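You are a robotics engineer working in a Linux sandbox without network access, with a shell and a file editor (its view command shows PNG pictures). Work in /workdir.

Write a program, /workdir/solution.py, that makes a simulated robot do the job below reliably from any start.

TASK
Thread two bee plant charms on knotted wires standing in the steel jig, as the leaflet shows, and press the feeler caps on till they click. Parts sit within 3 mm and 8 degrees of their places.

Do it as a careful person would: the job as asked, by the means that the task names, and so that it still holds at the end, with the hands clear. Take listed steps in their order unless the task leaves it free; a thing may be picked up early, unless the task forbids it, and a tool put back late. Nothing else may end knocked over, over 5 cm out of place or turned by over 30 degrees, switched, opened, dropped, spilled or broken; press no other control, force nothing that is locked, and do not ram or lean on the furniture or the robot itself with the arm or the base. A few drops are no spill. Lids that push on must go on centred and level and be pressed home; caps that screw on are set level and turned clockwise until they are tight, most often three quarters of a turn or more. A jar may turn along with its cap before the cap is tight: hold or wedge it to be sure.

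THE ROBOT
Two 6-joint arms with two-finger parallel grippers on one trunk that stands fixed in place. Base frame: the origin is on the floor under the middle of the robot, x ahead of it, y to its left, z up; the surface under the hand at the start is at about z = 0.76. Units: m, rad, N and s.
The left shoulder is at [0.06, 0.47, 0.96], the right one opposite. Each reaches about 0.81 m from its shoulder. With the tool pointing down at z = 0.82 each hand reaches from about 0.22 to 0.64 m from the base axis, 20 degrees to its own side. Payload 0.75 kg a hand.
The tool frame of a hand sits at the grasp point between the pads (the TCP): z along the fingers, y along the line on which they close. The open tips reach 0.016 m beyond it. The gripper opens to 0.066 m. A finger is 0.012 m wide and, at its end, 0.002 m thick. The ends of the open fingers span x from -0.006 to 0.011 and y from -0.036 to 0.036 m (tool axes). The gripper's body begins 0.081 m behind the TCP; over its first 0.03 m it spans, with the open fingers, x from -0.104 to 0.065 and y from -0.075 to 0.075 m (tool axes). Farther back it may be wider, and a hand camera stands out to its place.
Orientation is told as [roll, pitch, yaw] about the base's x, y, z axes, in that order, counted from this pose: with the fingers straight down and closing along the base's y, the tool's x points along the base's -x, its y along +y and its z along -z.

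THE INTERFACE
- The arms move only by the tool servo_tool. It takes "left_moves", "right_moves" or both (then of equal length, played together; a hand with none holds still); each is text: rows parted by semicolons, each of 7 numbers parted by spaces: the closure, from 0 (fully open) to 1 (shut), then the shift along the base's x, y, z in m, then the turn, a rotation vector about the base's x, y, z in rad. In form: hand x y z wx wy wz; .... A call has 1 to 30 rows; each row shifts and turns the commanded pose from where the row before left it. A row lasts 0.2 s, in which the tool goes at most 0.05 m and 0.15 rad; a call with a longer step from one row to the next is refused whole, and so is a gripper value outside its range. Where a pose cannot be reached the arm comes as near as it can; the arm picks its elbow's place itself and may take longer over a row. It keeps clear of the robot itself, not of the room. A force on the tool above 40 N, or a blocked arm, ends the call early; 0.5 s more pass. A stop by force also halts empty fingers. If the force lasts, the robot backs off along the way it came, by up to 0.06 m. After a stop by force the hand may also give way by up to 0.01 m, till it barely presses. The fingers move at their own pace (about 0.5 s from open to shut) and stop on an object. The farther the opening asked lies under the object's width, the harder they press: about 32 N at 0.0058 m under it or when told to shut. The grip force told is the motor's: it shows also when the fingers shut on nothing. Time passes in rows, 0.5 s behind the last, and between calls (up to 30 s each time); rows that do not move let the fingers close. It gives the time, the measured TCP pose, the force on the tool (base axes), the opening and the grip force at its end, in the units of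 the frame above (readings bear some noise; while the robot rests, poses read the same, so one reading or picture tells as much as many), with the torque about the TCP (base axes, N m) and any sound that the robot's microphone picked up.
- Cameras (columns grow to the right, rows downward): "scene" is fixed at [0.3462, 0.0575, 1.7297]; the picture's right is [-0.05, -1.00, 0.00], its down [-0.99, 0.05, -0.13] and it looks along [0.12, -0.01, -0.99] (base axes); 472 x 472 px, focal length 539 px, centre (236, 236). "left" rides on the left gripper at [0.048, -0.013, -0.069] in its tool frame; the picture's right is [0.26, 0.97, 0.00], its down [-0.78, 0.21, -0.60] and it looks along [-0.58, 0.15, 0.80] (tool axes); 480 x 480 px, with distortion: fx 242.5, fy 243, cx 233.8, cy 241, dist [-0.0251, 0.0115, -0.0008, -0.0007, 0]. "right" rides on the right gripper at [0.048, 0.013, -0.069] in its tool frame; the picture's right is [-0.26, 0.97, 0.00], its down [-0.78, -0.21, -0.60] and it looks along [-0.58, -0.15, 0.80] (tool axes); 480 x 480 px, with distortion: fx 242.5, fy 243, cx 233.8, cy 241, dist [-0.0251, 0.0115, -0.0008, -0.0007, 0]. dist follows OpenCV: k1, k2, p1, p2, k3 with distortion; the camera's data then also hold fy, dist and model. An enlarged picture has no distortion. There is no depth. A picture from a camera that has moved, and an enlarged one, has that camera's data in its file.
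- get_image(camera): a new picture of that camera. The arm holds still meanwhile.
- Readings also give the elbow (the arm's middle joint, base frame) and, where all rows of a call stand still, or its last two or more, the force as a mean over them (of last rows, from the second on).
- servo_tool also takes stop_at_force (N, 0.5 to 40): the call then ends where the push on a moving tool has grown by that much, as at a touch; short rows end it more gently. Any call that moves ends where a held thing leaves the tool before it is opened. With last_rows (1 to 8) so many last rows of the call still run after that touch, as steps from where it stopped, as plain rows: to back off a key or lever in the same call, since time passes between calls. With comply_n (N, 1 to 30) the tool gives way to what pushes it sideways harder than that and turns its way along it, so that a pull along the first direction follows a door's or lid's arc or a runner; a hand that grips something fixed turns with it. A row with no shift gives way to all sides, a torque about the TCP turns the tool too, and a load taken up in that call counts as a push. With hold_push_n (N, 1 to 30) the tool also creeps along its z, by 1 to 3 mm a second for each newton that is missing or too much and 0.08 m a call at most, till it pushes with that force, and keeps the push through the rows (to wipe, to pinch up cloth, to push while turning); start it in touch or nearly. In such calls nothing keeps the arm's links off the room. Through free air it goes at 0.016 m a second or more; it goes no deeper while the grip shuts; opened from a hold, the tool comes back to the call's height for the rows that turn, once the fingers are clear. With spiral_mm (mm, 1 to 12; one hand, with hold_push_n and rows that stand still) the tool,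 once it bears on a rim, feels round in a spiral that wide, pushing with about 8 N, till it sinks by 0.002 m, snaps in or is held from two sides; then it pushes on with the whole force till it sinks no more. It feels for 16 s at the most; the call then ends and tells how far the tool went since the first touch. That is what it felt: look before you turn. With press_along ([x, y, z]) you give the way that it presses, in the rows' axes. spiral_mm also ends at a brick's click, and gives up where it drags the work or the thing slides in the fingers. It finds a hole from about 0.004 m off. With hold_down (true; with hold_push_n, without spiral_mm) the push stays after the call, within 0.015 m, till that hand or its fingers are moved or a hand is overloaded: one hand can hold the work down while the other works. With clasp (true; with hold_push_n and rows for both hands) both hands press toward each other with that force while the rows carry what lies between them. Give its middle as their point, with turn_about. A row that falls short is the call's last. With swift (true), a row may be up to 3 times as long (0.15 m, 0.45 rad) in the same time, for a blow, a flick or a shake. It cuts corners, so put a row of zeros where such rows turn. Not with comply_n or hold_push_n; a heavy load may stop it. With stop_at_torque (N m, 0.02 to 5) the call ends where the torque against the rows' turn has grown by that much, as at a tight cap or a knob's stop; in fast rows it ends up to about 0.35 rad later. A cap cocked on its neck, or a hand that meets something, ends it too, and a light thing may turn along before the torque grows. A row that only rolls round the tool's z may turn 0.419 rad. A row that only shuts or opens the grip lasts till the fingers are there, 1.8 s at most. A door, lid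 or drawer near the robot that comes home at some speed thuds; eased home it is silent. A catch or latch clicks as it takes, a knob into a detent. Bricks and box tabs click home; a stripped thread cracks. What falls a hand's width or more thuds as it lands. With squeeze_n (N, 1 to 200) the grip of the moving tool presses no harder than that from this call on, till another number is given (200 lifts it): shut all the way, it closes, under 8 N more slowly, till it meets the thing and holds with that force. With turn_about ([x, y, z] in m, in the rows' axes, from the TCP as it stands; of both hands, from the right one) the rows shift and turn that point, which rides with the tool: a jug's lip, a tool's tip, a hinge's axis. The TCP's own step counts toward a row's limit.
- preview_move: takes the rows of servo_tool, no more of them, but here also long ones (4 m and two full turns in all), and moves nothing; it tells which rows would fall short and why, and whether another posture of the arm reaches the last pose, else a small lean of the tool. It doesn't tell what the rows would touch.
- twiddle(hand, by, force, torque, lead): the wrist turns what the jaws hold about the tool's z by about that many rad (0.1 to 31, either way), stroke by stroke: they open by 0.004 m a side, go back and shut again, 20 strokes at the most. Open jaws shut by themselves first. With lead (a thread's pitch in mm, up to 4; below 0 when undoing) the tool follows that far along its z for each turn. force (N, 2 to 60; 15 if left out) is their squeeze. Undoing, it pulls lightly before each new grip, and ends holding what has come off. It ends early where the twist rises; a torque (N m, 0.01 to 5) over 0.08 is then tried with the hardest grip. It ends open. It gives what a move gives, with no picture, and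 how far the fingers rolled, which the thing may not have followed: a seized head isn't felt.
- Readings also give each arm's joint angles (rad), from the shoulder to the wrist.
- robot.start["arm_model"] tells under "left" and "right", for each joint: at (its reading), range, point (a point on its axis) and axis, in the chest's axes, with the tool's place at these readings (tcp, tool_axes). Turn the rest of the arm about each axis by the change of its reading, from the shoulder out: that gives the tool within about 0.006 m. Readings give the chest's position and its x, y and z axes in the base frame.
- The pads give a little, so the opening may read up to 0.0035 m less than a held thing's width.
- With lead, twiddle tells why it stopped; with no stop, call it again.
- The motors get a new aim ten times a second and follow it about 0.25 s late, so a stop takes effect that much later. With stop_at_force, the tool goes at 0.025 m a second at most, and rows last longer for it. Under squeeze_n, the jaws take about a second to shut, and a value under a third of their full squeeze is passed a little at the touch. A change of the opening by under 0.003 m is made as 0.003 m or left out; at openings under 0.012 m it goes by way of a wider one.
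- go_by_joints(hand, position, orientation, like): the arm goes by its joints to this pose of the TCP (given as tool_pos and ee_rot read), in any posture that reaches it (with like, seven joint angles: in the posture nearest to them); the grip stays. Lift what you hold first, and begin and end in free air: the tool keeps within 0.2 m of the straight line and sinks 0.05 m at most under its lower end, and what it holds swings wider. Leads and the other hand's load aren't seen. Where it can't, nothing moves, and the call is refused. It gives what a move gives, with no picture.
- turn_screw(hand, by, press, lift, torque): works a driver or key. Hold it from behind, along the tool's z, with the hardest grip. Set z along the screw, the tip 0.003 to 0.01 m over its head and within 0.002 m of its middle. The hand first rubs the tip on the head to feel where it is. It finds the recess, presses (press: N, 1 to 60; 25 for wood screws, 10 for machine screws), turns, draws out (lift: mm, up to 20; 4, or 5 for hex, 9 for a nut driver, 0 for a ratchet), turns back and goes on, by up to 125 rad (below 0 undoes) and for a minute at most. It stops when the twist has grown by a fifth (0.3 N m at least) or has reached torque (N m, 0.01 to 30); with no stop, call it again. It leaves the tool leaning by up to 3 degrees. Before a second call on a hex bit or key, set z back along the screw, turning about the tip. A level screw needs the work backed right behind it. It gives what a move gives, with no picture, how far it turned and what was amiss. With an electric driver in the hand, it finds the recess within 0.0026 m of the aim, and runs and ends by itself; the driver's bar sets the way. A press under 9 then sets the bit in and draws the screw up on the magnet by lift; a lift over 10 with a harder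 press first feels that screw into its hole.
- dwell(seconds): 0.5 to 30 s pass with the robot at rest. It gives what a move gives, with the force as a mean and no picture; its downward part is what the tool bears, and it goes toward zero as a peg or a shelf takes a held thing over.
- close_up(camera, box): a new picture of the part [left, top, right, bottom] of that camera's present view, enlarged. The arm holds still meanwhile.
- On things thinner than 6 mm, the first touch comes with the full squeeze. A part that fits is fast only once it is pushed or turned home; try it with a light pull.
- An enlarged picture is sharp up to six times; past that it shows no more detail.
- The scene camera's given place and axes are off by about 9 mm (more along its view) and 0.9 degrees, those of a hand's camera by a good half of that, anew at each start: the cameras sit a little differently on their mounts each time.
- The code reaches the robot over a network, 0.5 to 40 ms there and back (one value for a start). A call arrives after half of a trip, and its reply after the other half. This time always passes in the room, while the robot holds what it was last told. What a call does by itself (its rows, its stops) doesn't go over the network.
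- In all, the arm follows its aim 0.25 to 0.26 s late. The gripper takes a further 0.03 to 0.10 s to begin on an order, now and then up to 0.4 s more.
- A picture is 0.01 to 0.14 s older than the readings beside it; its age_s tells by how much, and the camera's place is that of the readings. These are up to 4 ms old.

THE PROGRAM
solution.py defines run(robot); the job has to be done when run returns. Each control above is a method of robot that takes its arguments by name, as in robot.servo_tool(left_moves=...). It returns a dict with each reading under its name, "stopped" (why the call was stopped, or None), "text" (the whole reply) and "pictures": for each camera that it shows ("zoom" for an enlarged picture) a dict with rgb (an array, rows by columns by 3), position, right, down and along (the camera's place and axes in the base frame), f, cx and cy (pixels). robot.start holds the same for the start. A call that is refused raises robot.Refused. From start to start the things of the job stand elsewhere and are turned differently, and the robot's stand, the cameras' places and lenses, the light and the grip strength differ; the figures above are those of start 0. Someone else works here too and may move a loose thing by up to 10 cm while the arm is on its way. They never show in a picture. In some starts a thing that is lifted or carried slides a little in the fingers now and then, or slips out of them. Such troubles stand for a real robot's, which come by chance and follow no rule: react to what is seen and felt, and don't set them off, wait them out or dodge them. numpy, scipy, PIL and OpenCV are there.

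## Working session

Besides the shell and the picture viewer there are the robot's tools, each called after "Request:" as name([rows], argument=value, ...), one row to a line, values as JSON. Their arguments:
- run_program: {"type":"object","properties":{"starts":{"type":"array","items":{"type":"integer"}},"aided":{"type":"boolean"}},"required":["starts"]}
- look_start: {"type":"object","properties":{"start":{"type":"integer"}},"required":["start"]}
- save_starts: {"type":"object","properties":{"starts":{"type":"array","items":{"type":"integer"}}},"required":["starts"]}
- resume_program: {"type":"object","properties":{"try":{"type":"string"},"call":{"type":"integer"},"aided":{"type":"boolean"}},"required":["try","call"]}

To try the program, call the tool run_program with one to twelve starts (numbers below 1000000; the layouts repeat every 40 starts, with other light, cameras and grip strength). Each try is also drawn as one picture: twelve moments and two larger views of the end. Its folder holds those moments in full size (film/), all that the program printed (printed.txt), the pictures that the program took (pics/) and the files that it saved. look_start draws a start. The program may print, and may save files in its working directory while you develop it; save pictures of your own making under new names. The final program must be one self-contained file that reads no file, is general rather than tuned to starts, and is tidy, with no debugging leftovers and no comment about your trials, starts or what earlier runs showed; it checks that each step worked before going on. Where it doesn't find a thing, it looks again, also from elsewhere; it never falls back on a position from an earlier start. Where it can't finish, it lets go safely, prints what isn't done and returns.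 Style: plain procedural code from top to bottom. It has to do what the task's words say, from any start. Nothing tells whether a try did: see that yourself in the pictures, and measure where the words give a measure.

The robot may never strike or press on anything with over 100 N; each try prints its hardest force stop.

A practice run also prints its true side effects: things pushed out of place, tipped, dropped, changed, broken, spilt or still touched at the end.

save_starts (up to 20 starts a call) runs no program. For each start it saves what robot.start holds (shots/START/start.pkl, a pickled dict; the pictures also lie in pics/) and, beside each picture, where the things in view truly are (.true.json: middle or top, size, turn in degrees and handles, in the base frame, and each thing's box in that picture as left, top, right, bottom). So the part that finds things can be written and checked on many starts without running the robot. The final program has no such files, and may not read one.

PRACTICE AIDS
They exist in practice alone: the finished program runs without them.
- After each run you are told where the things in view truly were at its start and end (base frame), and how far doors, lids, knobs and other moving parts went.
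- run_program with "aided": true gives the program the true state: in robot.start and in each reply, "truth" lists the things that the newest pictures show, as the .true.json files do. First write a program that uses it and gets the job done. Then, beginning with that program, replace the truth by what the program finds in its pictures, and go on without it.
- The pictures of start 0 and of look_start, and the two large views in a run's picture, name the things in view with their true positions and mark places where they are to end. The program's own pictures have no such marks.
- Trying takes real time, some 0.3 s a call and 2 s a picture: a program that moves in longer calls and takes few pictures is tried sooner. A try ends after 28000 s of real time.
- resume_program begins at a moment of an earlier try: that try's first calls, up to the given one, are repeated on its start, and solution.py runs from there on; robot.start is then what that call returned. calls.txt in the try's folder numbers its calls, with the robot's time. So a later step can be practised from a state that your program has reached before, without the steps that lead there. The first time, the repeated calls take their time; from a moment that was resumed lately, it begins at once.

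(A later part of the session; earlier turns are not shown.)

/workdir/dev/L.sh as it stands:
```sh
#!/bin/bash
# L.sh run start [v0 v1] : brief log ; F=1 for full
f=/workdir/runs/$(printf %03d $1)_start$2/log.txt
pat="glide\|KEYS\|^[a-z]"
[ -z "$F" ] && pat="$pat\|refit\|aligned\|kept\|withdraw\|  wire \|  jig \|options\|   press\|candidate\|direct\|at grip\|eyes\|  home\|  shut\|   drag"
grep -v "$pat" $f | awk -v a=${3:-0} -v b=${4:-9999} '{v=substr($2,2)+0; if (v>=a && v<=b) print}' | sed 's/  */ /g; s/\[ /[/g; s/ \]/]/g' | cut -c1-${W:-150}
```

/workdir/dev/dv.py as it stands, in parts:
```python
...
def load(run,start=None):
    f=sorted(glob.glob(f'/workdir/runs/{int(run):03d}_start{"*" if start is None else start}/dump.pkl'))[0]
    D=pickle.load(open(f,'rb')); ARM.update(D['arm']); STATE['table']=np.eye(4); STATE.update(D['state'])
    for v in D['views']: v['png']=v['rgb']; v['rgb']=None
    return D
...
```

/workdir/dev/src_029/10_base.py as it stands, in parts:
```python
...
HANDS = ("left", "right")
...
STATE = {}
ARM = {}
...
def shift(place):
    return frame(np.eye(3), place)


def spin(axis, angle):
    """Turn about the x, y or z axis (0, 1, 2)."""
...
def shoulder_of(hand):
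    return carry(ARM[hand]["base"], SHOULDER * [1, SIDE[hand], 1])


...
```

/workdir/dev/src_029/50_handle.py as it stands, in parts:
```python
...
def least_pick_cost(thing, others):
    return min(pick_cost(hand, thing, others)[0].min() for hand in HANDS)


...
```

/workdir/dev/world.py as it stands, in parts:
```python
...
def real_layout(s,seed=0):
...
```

```bash
cd /workdir/dev; cat > w2.py <<'E'
from dv import *
import world,lib,sys
D=load(29,16)
arm={h:dict(ARM[h]) for h in HANDS}; table=STATE['table']
th=world.real_layout(16)
for h in HANDS: ARM[h]=arm[h]
STATE['table']=table
P=[m for m in D['views'][74]['marks'] if m[0]=='wings'][-1][1]
print(P, shoulder_of('right'), shoulder_of('left'))
base=[t for t in th[:6] if t['kind']!='wire']
W=lambda *p:[dict(kind='wire',pose=shift([x,y,135.]),doubt=0) for x,y in p]
stages={'now':W((54,95),(54,-95)),'R->0':W((54,95),(10,35)),'L->1':W((54,-95),(10,-35)),'due':W((10,35),(10,-35)),'none':[]}
for place in ((106,-27),(120,-40),(120,0),(140,-7)):
  print(place)
  for name,ws in stages.items():
    row=[]
    for a in range(0,180,15):
        t=dict(kind='wings',pose=shift([*place,4.7])@spin(2,np.radians(a-90))@spin(1,np.pi/2),doubt=0)
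        row.append(least_pick_cost(t,base+ws))
    print('%5s'%name,np.round(row,1))
print('y axis of the part', np.degrees(np.arctan2(P[1,1],P[0,1]))%180)
E
python w2.py; grep -n "BLADE =" -A3 ../src/25_shapes.py; python dv.py 29 16 "[60,61,62,63,73,74]" 0.85 320
```

```text
[[ -0.1   -0.68   0.73 106.62]
 [  0.11   0.72   0.69 -26.93]
 [ -0.99   0.14   0.     5.57]
 [  0.     0.     0.     1.  ]] [-382.81 -444.51  203.16] [-457.17  492.4   199.08]
(106, -27)
  now [inf 2.9 2.2 2.2 4.4 3.4 inf 9.6 9.3 inf inf inf]
 R->0 [2.4 2.1 2.  2.  2.1 2.2 2.7 7.9 9.3 inf inf inf]
 L->1 [inf 2.9 2.2 2.2 4.4 3.4 inf 9.6 9.3 inf inf inf]
  due [3.4 2.9 2.  2.2 2.9 2.2 2.7 8.2 9.3 inf inf inf]
 none [2.4 2.1 2.  2.  2.1 2.2 2.7 7.9 9.3 inf inf 4.4]
(120, -40)
  now [ 3.9  2.4  2.2  4.2  2.9  3.8  3.2  8.4  8.   inf 10.9  inf]
 R->0 [2.4 2.1 2.  2.  2.1 2.2 3.  7.9 7.8 7.8 8.2 4.2]
 L->1 [ 3.9  2.4  2.2  4.2  2.9  3.8  3.2  8.4  8.   inf 10.9  inf]
  due [2.4 2.1 2.  2.  2.1 2.2 3.  7.9 7.8 7.8 8.2 inf]
 none [2.4 2.1 2.  2.  2.1 2.2 3.  7.9 7.8 7.8 8.2 4.2]
(120, 0)
  now [3.9 3.3 2.5 2.4 2.7 2.8 inf 9.5 8.4 8.2 9.1 inf]
 R->0 [4.1 3.3 2.5 2.4 2.3 2.8 4.7 9.5 8.4 8.2 9.1 inf]
 L->1 [4.1 3.3 2.5 2.4 2.7 2.8 inf 9.5 8.4 8.2 9.1 inf]
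  due [4.1 3.3 2.5 2.4 2.5 2.8 4.7 9.5 8.4 8.2 9.1 inf]
 none [3.9 2.8 2.5 2.4 2.3 2.8 4.7 9.5 8.4 8.2 9.1 inf]
(140, -7)
  now [inf 2.8 2.5 2.8 2.5 3.2 inf 8.9 8.2 9.4 8.4 9.2]
 R->0 [inf 2.8 2.5 2.5 2.5 3.  inf 8.9 8.2 8.2 8.4 8.9]
 L->1 [inf 3.  2.5 2.8 2.5 3.2 inf 8.9 8.2 9.4 8.4 9.2]
  due [inf 3.  2.5 2.5 2.5 3.  inf 8.9 8.2 8.2 8.4 8.9]
 none [inf 2.8 2.5 2.5 2.5 3.  inf 8.9 8.2 8.2 8.4 8.9]
y axis of the part 133.29292943910707
19:BLADE = np.array([(4.65, -1.9), (4.65, 2.5), (12.3, 8.9), (18.3, 11.8), (24.95, 10.35), (27.55, 4.55), (24.75, -2.25),
20-                  (18.3, -5.8), (10.45, -5.4)])
21-FEELER = np.array([7.5, 16.3])
22-MOUTH = 1.87  # radius of a hole at the bead's face
```

View /workdir/dev/m.png

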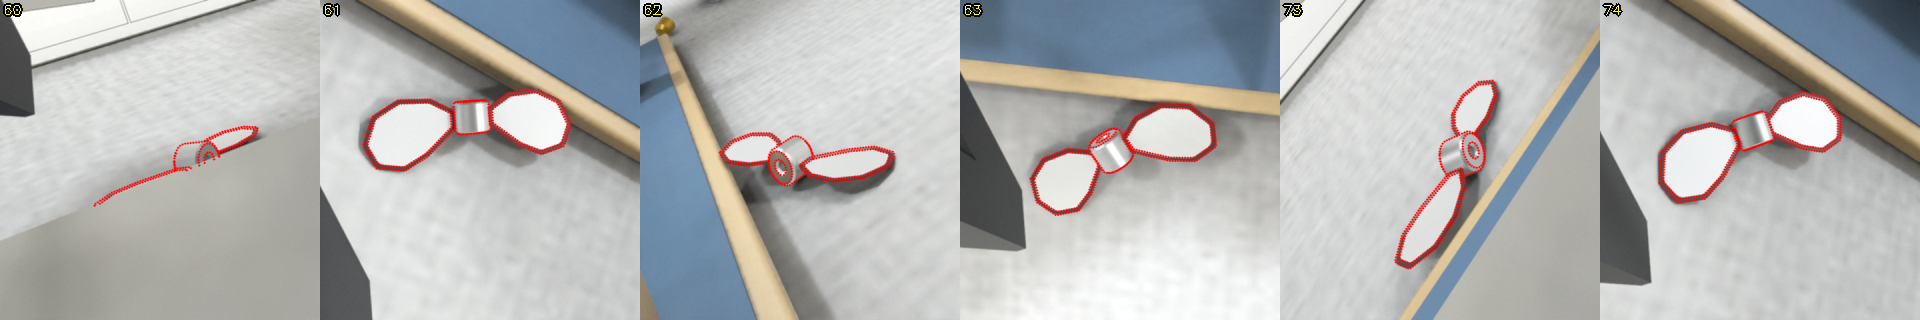

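```bash
cd /workdir; F=1 W=160 dev/L.sh 29 1 54 60 | head -30;  F=1 W=160 dev/L.sh 29 1 60 80 | grep "grasp\|at grip\|shut"; echo; W=170 dev/L.sh 29 11 | awk '$1>2590' | grep -v "SLID$" | head -80
```

```text
 520.9 v54 inspect cap [103.6 150.22 6.35] yaw -169.5 tilt 87.7 0.84 [0.84 0.84] 130 [43. 0. 4. 11. 13. 8. 25. 25.]
 520.9 v54 HEMMED cap [-91.72 -27.17 6.28] yaw -143.2 tilt 99.5 4.9111671858846915
 520.9 v54 grasp cap right [-91.72 -27.17 6.28] yaw -143.2 tilt 99.5 width 13 open 19 cost 4.9 tool z [0.08 -0.33 -0.94] x [0.99 0.15 0.03]
 549.9 v55 refit cap [-91.92 -27.96 5.35] yaw -140.2 tilt 99.9 [0.5 0.44 -0.02 -0.2 -0.79 -0.93] [0.83] 62
 554.0 v56 refit cap [-91.58 -27.92 5.92] yaw -141.3 tilt 100.0 [-0.02 -0.38 0.05 -0.03 -0.19 -0.46] [0.83] 51
 558.8 v56 at grip [-0.72 1.15 2.44] [-3.7, -6.1, 6.2]
 568.7 v57 refit cap [-91.64 -27.97 6.] yaw -141.6 tilt 99.9 [-0.12 0.04 0. -0.25 -0.16 -0.32] [0.84] 54
 578.1 v57 at grip [-0.37 0.41 2.11] [-4.2, -5.8, 4.1]
 590.1 v58 refit cap [-91.7 -27.86 5.9] yaw -148.8 tilt 99.6 [-0.65 -1.82 -0.44 -0.24 0.01 -0.46] [0.83] 53
 596.8 v58 at grip [-0.8 0.51 2.25] [-4.3, -4.7, 6.2]
 604.4 v58 withdraw [-0.06 -0.04 1.] [7.48 9.37 12.26 14.95 15. 15. 15. 15. 15.]
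 622.9 v60 inspect cap [-92.51 -27.83 5.85] yaw -141.3 tilt 100.2 0.81 [0.84 0.77] 141 [47. 19. 12. 5. 10. 6. 23. 20.]
 622.9 v60 HEMMED cap [-92.51 -27.83 5.85] yaw -141.3 tilt 100.2 4.073270124816322
 622.9 v60 grasp cap right [-92.51 -27.83 5.85] yaw -141.3 tilt 100.2 width 13 open 16 cost 4.1 tool z [0.26 0.05 -0.96] x [0.9 0.36 0.26]
 622.9 v60 grasp cap right [-92.51 -27.83 5.85] yaw -141.3 tilt 100.2 width 13 open 16 cost 4.1 tool z [0.26 0.05 -0.96] x [0.9 0.36 0.26]
 653.7 v62 at grip [-2.43 0.22 6.02] [-2.1, -1.2, 11.4]
 667.5 v63 at grip [-1.72 0.41 6.09] [-3.7, -4.2, 5.7]
 683.1 v64 at grip [-1.72 1.37 6.46] [-1.7, -0.5, 6.7]
 708.7 v66 grasp cap right [-92.31 -27.29 6.21] yaw 39.3 tilt 100.8 width 13 open 16 cost 5.5 tool z [0.22 -0.28 -0.93] x [-0.97 -0.19 -0.17]
 734.1 v68 at grip [0.17 -0.5 2.11] [-3.8, -5.5, 6.9]
 750.7 v69 at grip [-0.25 0.5 1.93] [-3.1, -3.3, 5.6]
 767.8 v70 at grip [0.91 -1.26 1.97] [1.1, 3.7, 9.8]
 791.2 v72 grasp cap right [-92.31 -28.01 5.84] yaw -128.8 tilt 101.3 width 13 open 16 cost 8.0 tool z [0.04 -0.29 -0.96] x [0.99 0.15 -0.]
 818.2 v74 at grip [-0.54 -0.25 3.34] [-2.3, -3.6, 5.5]
 832.6 v75 at grip [0.15 -1.06 3.1] [1.2, 3.3, 4.8]
 847.1 v76 at grip [-0.18 -0.34 3.17] [2.4, 3.5, 7.3]
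 896.7 v80 grasp wire left [54.52 94.85 133.46] yaw 0.0 tilt 0.2 width 5 open 14 cost 0.0 tool z [0.61 -0. -0.79] x [-0.79 -0. -0.61]

2599.2 v289 inspect head [7.86 34.94 122.14] yaw -41.2 tilt 1.8 0.77 [0.76 0.76] 105 [49. 0. 13. 23. 20.]
2599.2 v289 ===== cap 0 291
2599.2 v289 grasp cap right [-68.29 -245.85 6.5] yaw 157.2 tilt 105.1 width 11 open 20 cost 0.7 tool z [0.46 -0.19 -0.87] x [0.8 -0.33 0.5]
2638.1 v291 LOST cap 0.0
2638.1 v291 STOPPED right stopped in row 7 (right hand): the held thing left the tool; the commanded pose is now the measured one
2638.1 v291 fell short right [0.93 0.49 1.89 -1.32 0.75 -1.42] [1.04 0.49 1.94 -2.67 0.85 -1.65] clock: 2638.1
2693.5 v297 follow 0.41 2.1 0.5 [6.5 6.3 12.3 2.1 12.6 6.5]
2693.5 v297 board now [-22.81 9.69 -0.] yaw 3.7 tilt 0.0 [('cap', 2)]
2711.8 v299 inspect cap [-74.27 -260.23 6.5] yaw 168.2 tilt 105.4 0.85 [0.87 0.82] 140 [49. 9. 10. 14. 8. 5. 23. 22.]
2727.2 v301 inspect cap [-91.33 -63.96 6.22] yaw 19.0 tilt 78.2 0.81 [0.79 0.82] 131 [44. 10. 6. 7. 13. 8. 23. 20.]
2727.2 v301 grasp cap right [-74.27 -260.23 6.5] yaw 168.2 tilt 105.4 width 11 open 20 cost 0.7 tool z [-0.5 0.1 -0.86] x [-0.85 0.16 0.51]
2774.4 v306 studied [-47.41 -62.74 206.01] yaw 109.9 tilt 110.7 [-0.63 -0.88 1.28 0.31 0.14 -0.56] [0.36 0.92 0.85] 106 [21. 27. 15. 7. 7. 3. 13. 13.]
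2774.4 v306 thread cap right 1 0 tool z [0.96 -0.01 -0.27] x [-0.27 -0.01 -0.96]
2820.0 v312 in True [-0.53 -0.34 -5.07] [-2.7, -4.9, 2.2]
2826.1 v312 TEXT ['heard: snap']
2855.8 v314 inspect cap [11.89 -38.25 134.06] yaw -0.4 tilt 1.2 0.87 [0.84 0.88] 126 [43. 0. 6. 10. 8. 8. 25. 25.]
2855.8 v314 ===== cap 1 334
2855.8 v314 slides cap [(-0.7, array([16., -12.])), (-1.6, array([25., -20.])), (-1.6, array([36., -27.])), (0.0, array([15., 13.])), (inf, array([25., 20.]))] 3.9
2855.8 v314 SLIDE [25.35 -19.53 -0.] left 0.1 [54. 89. 24.] tool z [0. -0.34 -0.94] x [-0. 0.94 -0.34]
2896.4 v314 block [54.13 89.46 25.31] 21.8
2911.6 v314 board now [1.42 -2.08 -0.] yaw 1.9 tilt 0.0 []
2965.3 v321 follow 1.98 3.2 -2.9 [7.7 7.3 11.5 6.8 7.1 1.8 3.2]
2965.3 v321 board now [-1.79 0.79 -0.] yaw -0.1 tilt 0.0 []
2979.9 v323 inspect cap [-108.2 -60.58 5.78] yaw -156.7 tilt 78.5 0.86 [0.85 0.86] 145 [49. 10. 6. 8. 14. 6. 26. 27.]
2979.9 v323 grasp cap left [-108.2 -60.58 5.78] yaw -156.7 tilt 78.5 width 11 open 20 cost 1.0 tool z [-0.04 -0.1 -0.99] x [-0.46 0.88 -0.07]
3033.9 v328 studied [-72.87 -56.63 211.45] yaw -9.0 tilt 119.6 [0.42 -0.16 0.18 -0.69 -0.08 -0.57] [0.88 0.79 0.87] 160 [32. 36. 25. 20. 9. 3. 21. 12.]
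3033.9 v328 thread cap left 0 -180 tool z [0.3 -0.94 -0.14] x [-0.04 0.13 -0.99]
3065.2 v334 in True [-0.83 0.17 -4.65] [-3.1, 0.7, 2.0]
3071.5 v334 TEXT ['heard: snap']
3111.7 v336 inspect cap [11.3 36.55 134.47] yaw -0.7 tilt 1.6 0.88 [0.86 0.89] 129 [45. 0. 5. 10. 9. 9. 26. 26.]
3123.5 v338 inspect cap [11.65 -39.05 134.11] yaw 178.9 tilt 1.7 0.87 [0.86 0.85] 125 [43. 0. 6. 9. 8. 8. 25. 26.]
3133.1 v340 inspect cap [11.64 37.25 134.1] yaw -0.5 tilt 1.5 0.86 [0.86 0.85] 127 [44. 0. 6. 10. 8. 9. 25. 26.]
3147.3 v342 inspect wings [10.65 -38.05 111.75] yaw 178.7 tilt 1.8 0.89 [0.9 0.86] 199 [11. 0. 13. 0. 3. 40. 38. 49. 44.]
3163.3 v344 inspect wings [10.58 36.67 111.56] yaw -175.7 tilt 1.6 0.88 [0.89 0.86] 194 [13. 0. 16. 0. 7. 35. 33. 47. 43.]
3177.6 v346 inspect head [11.54 -38.14 121.41] yaw -2.3 tilt 2.0 0.86 [0.91 0.79] 118 [41. 0. 16. 35. 26.]
3189.7 v348 inspect head [11.42 36.82 121.5] yaw -39.9 tilt 2.1 0.82 [0.85 0.75] 90 [42. 0. 14. 29. 5.]
3198.3 v349 reseat head is turned by -40 degrees 2.0210993377437478e-13
3198.3 v349 grasp head left [11.18 36.76 121.5] yaw -40.2 tilt 2.1 width 13 open 22 cost 0.0 tool z [-0.18 -0.49 -0.85] x [-0.33 -0.78 0.52]
3238.0 v353 regripped [9.06 36.27 121.68] yaw -40.4 tilt 1.5
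3263.0 v355 inspect head [9.36 35.67 121.78] yaw -0.3 tilt 1.9 0.86 [0.88 0.83] 114 [43. 0. 9. 26. 35.]
3272.9 v357 inspect cap [11.14 -39.28 134.25] yaw 179.1 tilt 1.8 0.88 [0.88 0.86] 128 [44. 0. 6. 9. 9. 8. 26. 26.]
3283.9 v359 inspect cap [9.7 36.2 134.56] yaw -179.4 tilt 1.3 0.87 [0.86 0.87] 133 [43. 0. 3. 11. 14. 10. 25. 27.]
3293.4 v361 inspect wings [10.66 -38.28 111.7] yaw -0.5 tilt 2.1 0.92 [0.92 0.91] 200 [14. 0. 0. 0. 4. 45. 42. 51. 45.]
3308.2 v363 inspect wings [9.78 35.47 111.78] yaw 9.1 tilt 1.6 0.87 [0.92 0.69] 134 [15. 0. 0. 1. 5. 35. 30. 25. 23.]
3308.2 v363 reseat wings is turned by 10 degrees 0.04917688635033657
3308.2 v363 grasp wings left [9.78 35.47 111.78] yaw 9.1 tilt 1.6 width 9 open 18 cost 0.0 tool z [0.04 -0.14 -0.99] x [0.15 -0.98 0.15]
3340.1 v366 regripped [11.18 33.12 111.43] yaw 12.0 tilt 0.8
3360.7 v367 no way for left [13.5 10.64]
3370.4 v368 inspect wings [11.65 32.8 111.8] yaw 5.6 tilt 1.0 0.9 [0.9 0.88] 169 [10. 0. 3. 1. 1. 44. 40. 36. 33.]
3393.7 v370 inspect head [10.71 -38.9 121.81] yaw -2.9 tilt 1.2 0.85 [0.91 0.79] 121 [45. 0. 16. 36. 24.]
3406.8 v372 inspect head [12.87 33.17 121.76] yaw -21.0 tilt 1.0 0.85 [0.78 0.89] 121 [43. 0. 18. 38. 22.]
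3406.8 v372 reseat head is turned by -20 degrees 2.0210993377437478e-13
3406.8 v372 grasp head left [12.87 33.17 121.76] yaw -21.0 tilt 1.0 width 13 open 22 cost 0.0 tool z [0.15 -0.95 -0.28] x [0.04 -0.27 0.96]
3437.1 v375 regripped [11.33 32.31 122.35] yaw -21.2 tilt 1.6
3469.8 v377 inspect head [9.17 33.43 121.81] yaw 0.6 tilt 1.7 0.84 [0.84 0.82] 115 [41. 0. 13. 31. 29.]
3479.9 v379 inspect cap [11.03 -38.82 134.68] yaw 179.6 tilt 1.7 0.87 [0.84 0.89] 139 [44. 0. 3. 11. 14. 11. 29. 28.]
3494.3 v381 inspect cap [10. 33.99 134.47] yaw 173.8 tilt 1.7 0.87 [0.87 0.86] 126 [44. 0. 5. 9. 8. 9. 26. 25.]
3507.0 v383 inspect wings [11.02 -38.4 111.86] yaw -1.1 tilt 1.8 0.91 [0.91 0.9] 197 [15. 0. 0. 1. 3. 46. 43. 46. 43.]
3524.0 v385 inspect wings [9.43 33.96 112.75] yaw 10.0 tilt 2.3 0.84 [0.92 0.63] 137 [21. 0. 0. 4. 0. 31. 40. 21. 20.]
3524.0 v385 reseat wings is turned by 11 degrees 0.030017495649303783
3524.0 v385 grasp wings left [9.43 33.96 112.75] yaw 10.0 tilt 2.3 width 9 open 18 cost 0.0 tool z [0.06 -0.12 -0.99] x [0.17 -0.98 0.13]
3569.9 v389 regripped [9.85 32.63 112.34] yaw 9.9 tilt 0.4
3597.4 v391 inspect wings [9.54 34.27 111.67] yaw 7.0 tilt 1.9 0.9 [0.91 0.86] 191 [14. 0. 5. 3. 4. 46. 42. 38. 38.]
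3597.4 v391 reseat wings is turned by 8 degrees 0.17684936942564242
3597.4 v391 grasp wings left [9.54 34.27 111.67] yaw 7.0 tilt 1.9 width 9 open 18 cost 0.2 tool z [0.05 -0.13 -0.99] x [0.12 -0.98 0.13]
3636.0 v395 regripped [9.54 33.59 111.42] yaw 7.2 tilt 1.3
3664.4 v397 inspect wings [11.18 37.51 111.97] yaw -178.4 tilt 1.6 0.88 [0.91 0.84] 194 [15. 0. 10. 4. 3. 33. 30. 52. 47.]
3680.8 v399 inspect head [10.95 -38.59 121.23] yaw -3.0 tilt 1.8 0.86 [0.91 0.77] 115 [42. 0. 9. 36. 27.]
3691.5 v401 inspect head [10.86 37.43 121.61] yaw -22.3 tilt 2.1 0.81 [0.78 0.82] 111 [42. 0. 16. 31. 22.]
3691.5 v401 reseat head is turned by -22 degrees 2.0210993377437478e-13
3691.5 v401 grasp head left [10.86 37.43 121.61] yaw -22.3 tilt 2.1 width 13 open 22 cost 0.0 tool z [-0.25 -0.9 -0.36] x [-0.13 -0.34 0.93]
3721.6 v404 regripped [10.1 36.02 122.16] yaw -25.1 tilt 7.7
3746.7 v406 inspect head [10.26 35.56 121.69] yaw 3.2 tilt 2.8 0.86 [0.82 0.87] 111 [41. 0. 10. 30. 30.]
3751.8 v406 END wire [11.77 36.57 135.23] yaw 0.1 tilt 2.0
3751.8 v406 END tail [10.5 34.85 73.37] yaw 6.8 tilt 2.0
3751.8 v406 END body [10.82 35.3 89.36] yaw 0.5 tilt 2.0
3751.8 v406 END collar [11.13 35.71 104.25] yaw -0.0 tilt 2.0
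3751.8 v406 END wings [11.18 37.51 111.97] yaw -178.4 tilt 1.6
3751.8 v406 END head [10.26 35.56 121.69] yaw 3.2 tilt 2.8
3751.8 v406 END cap [10. 33.99 134.47] yaw 173.8 tilt 1.7
```

```bash
cd /workdir; ls; wc -l src/*; cat build.sh; cat src/10_base.py
```

```text
__pycache__
build.sh
dev
pics
runs
shots
solution.py
src
start0
   328 src/10_base.py
   170 src/15_room.py
   308 src/20_camera.py
   140 src/25_shapes.py
   263 src/30_fit.py
   245 src/35_survey.py
   181 src/40_grips.py
   253 src/50_handle.py
   116 src/52_board.py
   187 src/55_thread.py
   201 src/60_run.py
    32 src/dev_hooks.py
    12 src/dev_run.py
  2436 total
#!/bin/bash
# build.sh exp.py : dev build with hooks ; build.sh : dev build of whole ; build.sh final : stripped
cd /workdir
if [ "$1" = final ]; then cat src/[0-9]*.py | grep -v '#DEV$' > solution.py
elif [ -n "$1" ]; then cat src/[0-9]*.py src/dev_hooks.py "$@" > solution.py
else cat src/[0-9]*.py src/dev_hooks.py src/dev_run.py > solution.py; fi
cat src/[0-9]*.py src/dev_hooks.py > dev/lib.py
python -m py_compile solution.py
"""Threads two bee charms on the wires of the jig and presses their caps on.

Lengths are in mm, angles in rad unless a name or comment says degrees. The world frame
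lies on the table under the middle of the pin board: x away from the robot, y along the
board, z up. Poses are 4 x 4 matrices.
"""
import cv2
import numpy as np
from scipy.spatial import ConvexHull
from scipy.spatial.transform import Rotation

HANDS = ("left", "right")
SIDE = {"left": 1, "right": -1}
OTHER = {"left": "right", "right": "left"}
UP = np.array([0.0, 0.0, 1.0])
RNG = np.random.default_rng(0)

# What is known of the robot and the bench; run() fills it.
STATE = {}
ARM = {}


# ---------------------------------------------------------------- geometry

def unit(v):
    v = np.asarray(v, float)
    return v / (np.linalg.norm(v, axis=-1, keepdims=True) + 1e-12)


def length(v):
    return np.linalg.norm(v, axis=-1)


def frame(rotation=np.eye(3), place=(0, 0, 0)):
    rotation, place = np.asarray(rotation, float), np.asarray(place, float)
    pose = np.zeros(np.broadcast_shapes(rotation.shape[:-2], place.shape[:-1]) + (4, 4))
    pose[..., :3, :3], pose[..., :3, 3], pose[..., 3, 3] = rotation, place, 1
    return pose


def shift(place):
    return frame(np.eye(3), place)


def spin(axis, angle):
    """Turn about the x, y or z axis (0, 1, 2)."""
    angle = np.asarray(angle, float)
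    pose = np.tile(np.eye(4), angle.shape + (1, 1))
    a, b = (axis + 1) % 3, (axis + 2) % 3
    pose[..., a, a] = pose[..., b, b] = np.cos(angle)
    pose[..., b, a], pose[..., a, b] = np.sin(angle), -np.sin(angle)
    return pose


def inverse(pose):
    back = np.swapaxes(pose[..., :3, :3], -1, -2)
    return frame(back, -(back @ pose[..., :3, 3:])[..., 0])


def carry(pose, points):
    """Points given in a pose's frame, in the frame around it."""
    points = np.asarray(points, float)
    if points.ndim == 1:
        return pose[..., :3, :3] @ points + pose[..., :3, 3]
    return points @ np.swapaxes(pose[..., :3, :3], -1, -2) + pose[..., None, :3, 3]


def nudged(pose, twist):
    """The pose turned about its own origin by twist[:3] and shifted by twist[3:]."""
    return frame(Rotation.from_rotvec(twist[:3]).as_matrix() @ pose[:3, :3], pose[:3, 3] + twist[3:])


def twist_between(start, end):
    turn = Rotation.from_matrix(end[:3, :3] @ start[:3, :3].T).as_rotvec()
    return np.r_[turn, end[:3, 3] - start[:3, 3]]


def yaw_of(pose):
    return np.arctan2(pose[..., 1, 0], pose[..., 0, 0])


def pointing(place, heading, lean, roll=0):
    """Tool pose with the fingers leaning from straight down toward a heading (degrees)."""
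    heading, lean, roll = np.radians(heading), np.radians(lean), np.radians(roll)
    return shift(place) @ spin(2, heading) @ spin(1, np.pi - lean) @ spin(2, roll)


# ---------------------------------------------------------------- kinematics

SHOULDER = np.array([60.0, 470.0, 960.0])
UPPER_ARM = np.array([59.55, 0.0, 300.0])
FOREARM, WRIST = 300.0, 199.8
# The elbow stays bent and the wrist keeps to one side of its straight position.
JOINT_LOW = np.array([-3.0, -1.7, 0.45, -2.95, 0.3, -2.95])
JOINT_HIGH = np.array([3.0, 1.17, 2.9, 2.95, 2.1, 2.95])
# Half the play of each joint: how far its aim can run ahead before friction lets it follow.
PLAY = np.array([2.4, 14.5, 7.5, 2.8, 3.6, 3.0]) * 1e-3
TREMOR = np.array([0.9, 1.3, 2.2, 1.6, 1.3, 2.0]) * 1e-3  # the scatter of the motors' aims
STIFFNESS = np.array([200.0, 260.0, 280.0, 70.0, 125.0, 70.0]) * 1e3  # N mm for each rad


def links(hand, joints):
    """Poses of the elbow, the wrist and the tool in the robot's base frame, by the drawing."""
    q, side = np.moveaxis(np.asarray(joints, float), -1, 0), SIDE[hand]
    elbow = shift(SHOULDER * [1, side, 1]) @ spin(2, -side * q[0]) @ spin(1, q[1]) @ shift(UPPER_ARM) @ spin(1, q[2])
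    wrist = elbow @ shift(FOREARM * UP) @ spin(2, -side * q[3]) @ spin(1, q[4])
    return elbow, wrist, wrist @ spin(2, -side * q[5]) @ shift(WRIST * UP)


def solve_joints(hand, tool):
    """The inverse of links(); NaN where the wrist is out of reach."""
    side, upper = SIDE[hand], length(UPPER_ARM)
    wrist = carry(tool, -WRIST * UP) - SHOULDER * [1, side, 1]
    heading = np.arctan2(wrist[..., 1], wrist[..., 0])
    cosine = (length(wrist) ** 2 - upper ** 2 - FOREARM ** 2) / (2 * upper * FOREARM)
    bend = np.arccos(np.where(np.abs(cosine) < 1, cosine, np.nan))
    crank = np.arctan2(UPPER_ARM[0], UPPER_ARM[2])
    lift = (np.arctan2(length(wrist[..., :2]), wrist[..., 2]) - crank
            - np.arctan2(FOREARM * np.sin(bend), upper + FOREARM * cosine))
    m = spin(1, -lift - bend - crank) @ spin(2, -heading) @ tool
    return np.stack([-side * heading, lift, bend + crank, -side * np.arctan2(m[..., 1, 2], m[..., 0, 2]),
                     np.arccos(np.clip(m[..., 2, 2], -1, 1)), -side * np.arctan2(m[..., 2, 1], -m[..., 2, 0])], -1)


def jacobian(hand, joints):
    """Turn and shift of the tool (rows) for each joint (columns), in the base frame."""
    tools = links(hand, joints + np.vstack([np.zeros(6), np.eye(6) * 1e-6]))[2]
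    return np.array([twist_between(tools[0], moved) for moved in tools[1:]]).T / 1e-6


def tool_pose(hand, joints=None):
    """Where the tool truly is in the world at these joint readings (default: now)."""
    arm = ARM[hand]
    return arm["base"] @ links(hand, (arm["joints"] if joints is None else joints) + arm["offsets"])[2]


def shoulder_of(hand):
    return carry(ARM[hand]["base"], SHOULDER * [1, SIDE[hand], 1])


def joints_for(hand, tool):
    """Joint readings that put the tool at a world pose; NaN where there are none in range."""
    joints = solve_joints(hand, inverse(ARM[hand]["base"]) @ tool) - ARM[hand]["offsets"]
    return np.where(((joints > JOINT_LOW) & (joints < JOINT_HIGH)).all(-1, keepdims=True), joints, np.nan)


def sag(hand, joints):
    """How far each joint hangs beyond its aim under the arm's weight, and its play there."""
    wrist = links(hand, joints)[1][..., :2, 3] - SHOULDER[:2] * [1, SIDE[hand]]
    load = length(wrist)[..., None] / 510 * np.eye(6)[1] + (1 - np.eye(6)[1])
    return np.array([0, 19.0, 9.0, 0, 0, 0]) * 1e-3 * load, ARM[hand]["play"] * load


# ---------------------------------------------------------------- moving the arms

def take_readings(reply):
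    """Merges the joint and tool readings of a reply, and notes sounds and whether a held part is gone."""
    STATE["reply"] = reply
    STATE["heard"] += str(reply.get("heard", ""))
    for hand in HANDS:
        arm = ARM[hand]
        joints = np.delete(np.array(reply[hand + "_joint angles"], float), 2)
        read = frame(Rotation.from_euler("xyz", reply[hand + "_ee_rot"]).as_matrix(),
                     np.array(reply[hand + "_tool_pos"]) * 1e3) @ spin(1, np.pi)
        weight = np.repeat([0.53 / 0.8, 0.53e-3 / 0.12], 3)
        rows = np.vstack([jacobian(hand, joints) * weight[:, None], np.eye(6)])
        gap = twist_between(links(hand, joints)[2], read) * weight
        arm["joints"] = joints + np.linalg.lstsq(rows, np.r_[gap, np.zeros(6)], rcond=None)[0]
        arm["opening"] = reply[hand + "_opening"] * 1e3
        if arm["held"] and arm["opening"] < arm["held"]["width"] - 2.5:
            log("LOST", arm["held"]["kind"], arm["opening"])  #DEV
            forget(arm["held"])
            arm["held"] = None
        if arm["held"]:
            arm["held"]["pose"] = tool_pose(hand) @ arm["held"]["grip"]


def all_but(thing):
    return [other for other in STATE["things"] if other is not thing]


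def forget(thing):
    STATE["things"] = all_but(thing)


def settle_aim(hand):
    """After a long move the motors' aims are known only to lie within the joints' play."""
    arm = ARM[hand]
    hang, play = sag(hand, arm["joints"])
    rest = arm["joints"] - hang
    arm["aim"] = rest + np.clip(arm.get("aim", rest) - rest, -play, play)
    arm["unsure"][:, 0, 0], arm["unsure"][:, 0, 1], arm["unsure"][:, 1, 0] = (0.5 * play + 1e-3) ** 2, 0, 0


def learn_play(hand, moved):
    """A joint that has just moved trails its aim by its play: a Kalman step for the aim and the play."""
    arm = ARM[hand]
    hang, play = sag(hand, arm["joints"])
    slack = arm["aim"] + hang - arm["joints"]
    way = np.where(np.abs(moved) > 1.3e-3, np.sign(moved), np.sign(slack) * (np.abs(slack) > play))
    arm["unsure"][:, 0, 0] += 0.7e-3 ** 2
    for joint in np.flatnonzero(way):
        row = np.array([1, -way[joint] * play[joint] / arm["play"][joint]])
        spread, surprise = arm["unsure"][joint] @ row, way[joint] * play[joint] - slack[joint]
        variance = row @ spread + TREMOR[joint] ** 2
        gain = spread / variance / (1 + (surprise ** 2 / variance / 7) ** 2)
        arm["aim"][joint] += gain[0] * surprise
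        arm["play"][joint] = np.clip(arm["play"][joint] + gain[1] * surprise, 0.6 * PLAY[joint], 1.7 * PLAY[joint])
        arm["unsure"][joint] -= np.outer(gain, spread)


def send_rows(hand, twists, **options):
    """Plays up to 30 rows of turns and shifts (base frame). False if the robot stopped them."""
    text = ";".join("%.4f %.6f %.6f %.6f %.6f %.6f %.6f" % (ARM[hand]["closure"], *row[3:] / 1e3, *row[:3]) for row in twists)
    reply = STATE["robot"].servo_tool(**{hand + "_moves": text}, **options)
    take_readings(reply)
    if reply["stopped"]:
        ARM[hand]["aim"] = ARM[hand]["joints"].copy()
        settle_aim(hand)
    TRACE.append((hand, np.array(twists).sum(0), ARM[hand]["aim"].copy(), ARM[hand]["joints"], reply["clock"], reply["stopped"], np.r_[reply[hand + "_force"], reply[hand + "_torque"]], ARM[hand]["opening"], reply[hand + "_finger_force"]))  #DEV
    note(hand, reply)  #DEV
    return not reply["stopped"]


def send_aims(hand, aims):
    """Takes the motors' aims through these joint angles, one row for each."""
    tools = links(hand, np.vstack([ARM[hand]["aim"], aims]))[2]
    rows = [twist_between(a, b) for a, b in zip(tools, tools[1:])]
    parts = [int(max(length(row[3:]) / 48, length(row[:3]) / 0.145)) + 1 for row in rows]
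    ARM[hand]["aim"] = np.array(aims[-1])
    return send_rows(hand, ([row / n for row, n in zip(rows, parts) for _ in range(n)] + [np.zeros(6)])[:30])


def relax(hand):
    """Takes the aims back to where the arm is, so that it no longer presses on anything."""
    rest = ARM[hand]["joints"] - sag(hand, ARM[hand]["joints"])[0]
    send_aims(hand, np.linspace(ARM[hand]["aim"], rest, int(np.abs(rest - ARM[hand]["aim"]).max() / 0.02) + 2)[1:])
    settle_aim(hand)


def follow(hand, corners, pace=30.0):
    """Runs along straight lines in joint space, aiming past sag and play. Pace is in mm a row."""
    arm, path = ARM[hand], [ARM[hand]["joints"]]
    for corner in corners:
        tools = links(hand, np.linspace(path[-1], corner, 9))[2]
        steps = np.array([twist_between(a, b) for a, b in zip(tools, tools[1:])])
        count = 8 * max(length(steps[:, :3]).max() / 0.1, length(steps[:, 3:]).max() / pace,
                        np.abs(corner - path[-1]).max() / 8 / 0.15)
        path += list(np.linspace(path[-1], corner, int(count) + 2)[1:])
    path = np.array(path)
    hang, play = sag(hand, path[1:])
    aims = path[1:] - hang + play * np.tanh(np.diff(path, axis=0) / 5e-4)
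    for first in range(0, len(aims), 24):
        wanted = path[:first + 25][-1]
        done = send_aims(hand, aims[first:first + 24]) and np.abs(arm["joints"] - wanted).max() < 0.06
        if not done and pushed(hand, 7):
            relax(hand)
        settle_aim(hand)
        if not done:
            log("fell short", hand, arm["joints"], wanted, STATE["reply"]["text"][:300])  #DEV
            return False
    return True


def pushed(hand, by=5.0):
    """Whether the force on the tool is more than the joints' friction explains, which is mostly level."""
    return length(np.multiply(STATE["reply"][hand + "_force"], [0.4, 0.4, 1])) > by


def tip_slopes(hand, tip):
    """Where a tool point is in the world, and how far it goes for each joint's turn."""
    places = carry(tool_pose(hand, ARM[hand]["joints"] + np.vstack([np.zeros(6), np.eye(6) * 1e-6])), tip)
    return places[0], (places[1:] - places[0]) / 1e-6


def step_to(hand, tip, goal, heading):
    """One pure shift of the aim that brings a tool point on along a heading, toward a world goal.

    Turns are taken in coarse jumps, so fine moves only shift. The shift is chosen by trying many
    against the joints' play and the scatter of the motors' aims.
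    """
    arm, before = ARM[hand], ARM[hand]["joints"]
    hang, play = sag(hand, before)
    per_shift = arm["base"][:3, :3] @ np.linalg.inv(jacobian(hand, arm["aim"]))[:, 3:].T
    place, per_joint = tip_slopes(hand, tip)
    scatter = RNG.normal(0, 0.5, (12, 1, 3)) @ per_shift + RNG.normal(0, 1, (12, 1, 6)) * np.sqrt(arm["unsure"][:, 0, 0])
    slacks = arm["aim"] + hang - before + np.vstack([scatter, -scatter])
    best, least = goal - place, 0.8 * (goal - place) @ heading
    for spread, count in ((4.0, 500), (1.5, 200), (0.6, 150), (0.25, 80)):
        shifts = best + np.vstack([np.zeros(3), RNG.normal(0, spread, (count, 3))])
        shifts += np.outer(np.maximum(least - shifts @ heading, 0), heading)
        ahead = slacks + shifts @ per_shift
        miss = (ahead - np.clip(ahead, -play, play)) @ per_joint + place - goal
        cost = (miss ** 2).sum(-1) - 0.5 * miss[..., 2] ** 2 - 0.4 * (miss @ heading) ** 2
        best = shifts[(cost.mean(0) + 0.002 * length(shifts) ** 2).argmin()]
    best = best @ arm["base"][:3, :3]
    aim = solve_joints(hand, shift(best) @ links(hand, arm["aim"])[2])
    if np.isnan(aim).any():
        return False
    arm["aim"], count = aim, int(length(best) / 5) + 1
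    done = send_rows(hand, [np.r_[0, 0, 0, best / count]] * count + [np.zeros(6)])
    if not pushed(hand, 4):
        learn_play(hand, arm["joints"] - before)
    return done


def glide(hand, tip, goal, stride=4.0, within=1.0, heading=None):
    """Brings a tool point to a world goal in small steps that never turn back. False if it is held up.

    It comes along the given heading, or else straight from where it is.
    """
    heading = unit(goal - carry(tool_pose(hand), tip) if heading is None else heading)
    for _ in range(int(length(goal - carry(tool_pose(hand), tip)) / stride) + 14):
        left = (goal - carry(tool_pose(hand), tip)) @ heading
        log("    glide", carry(tool_pose(hand), tip) - goal + left * heading, round(left, 1), STATE["reply"][hand + "_force"])  #DEV
        if left < within:
            return True
        ahead = goal - heading * (left - left / np.ceil(left / stride))
        if not step_to(hand, tip, ahead, heading) or pushed(hand):
            break
    return (goal - carry(tool_pose(hand), tip)) @ heading < within


def set_fingers(hand, opening, squeeze=200):
    ARM[hand]["closure"] = float(np.clip(1 - opening / 66, 0, 1))
    send_rows(hand, [np.zeros(6)] * 2, squeeze_n=squeeze)
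```

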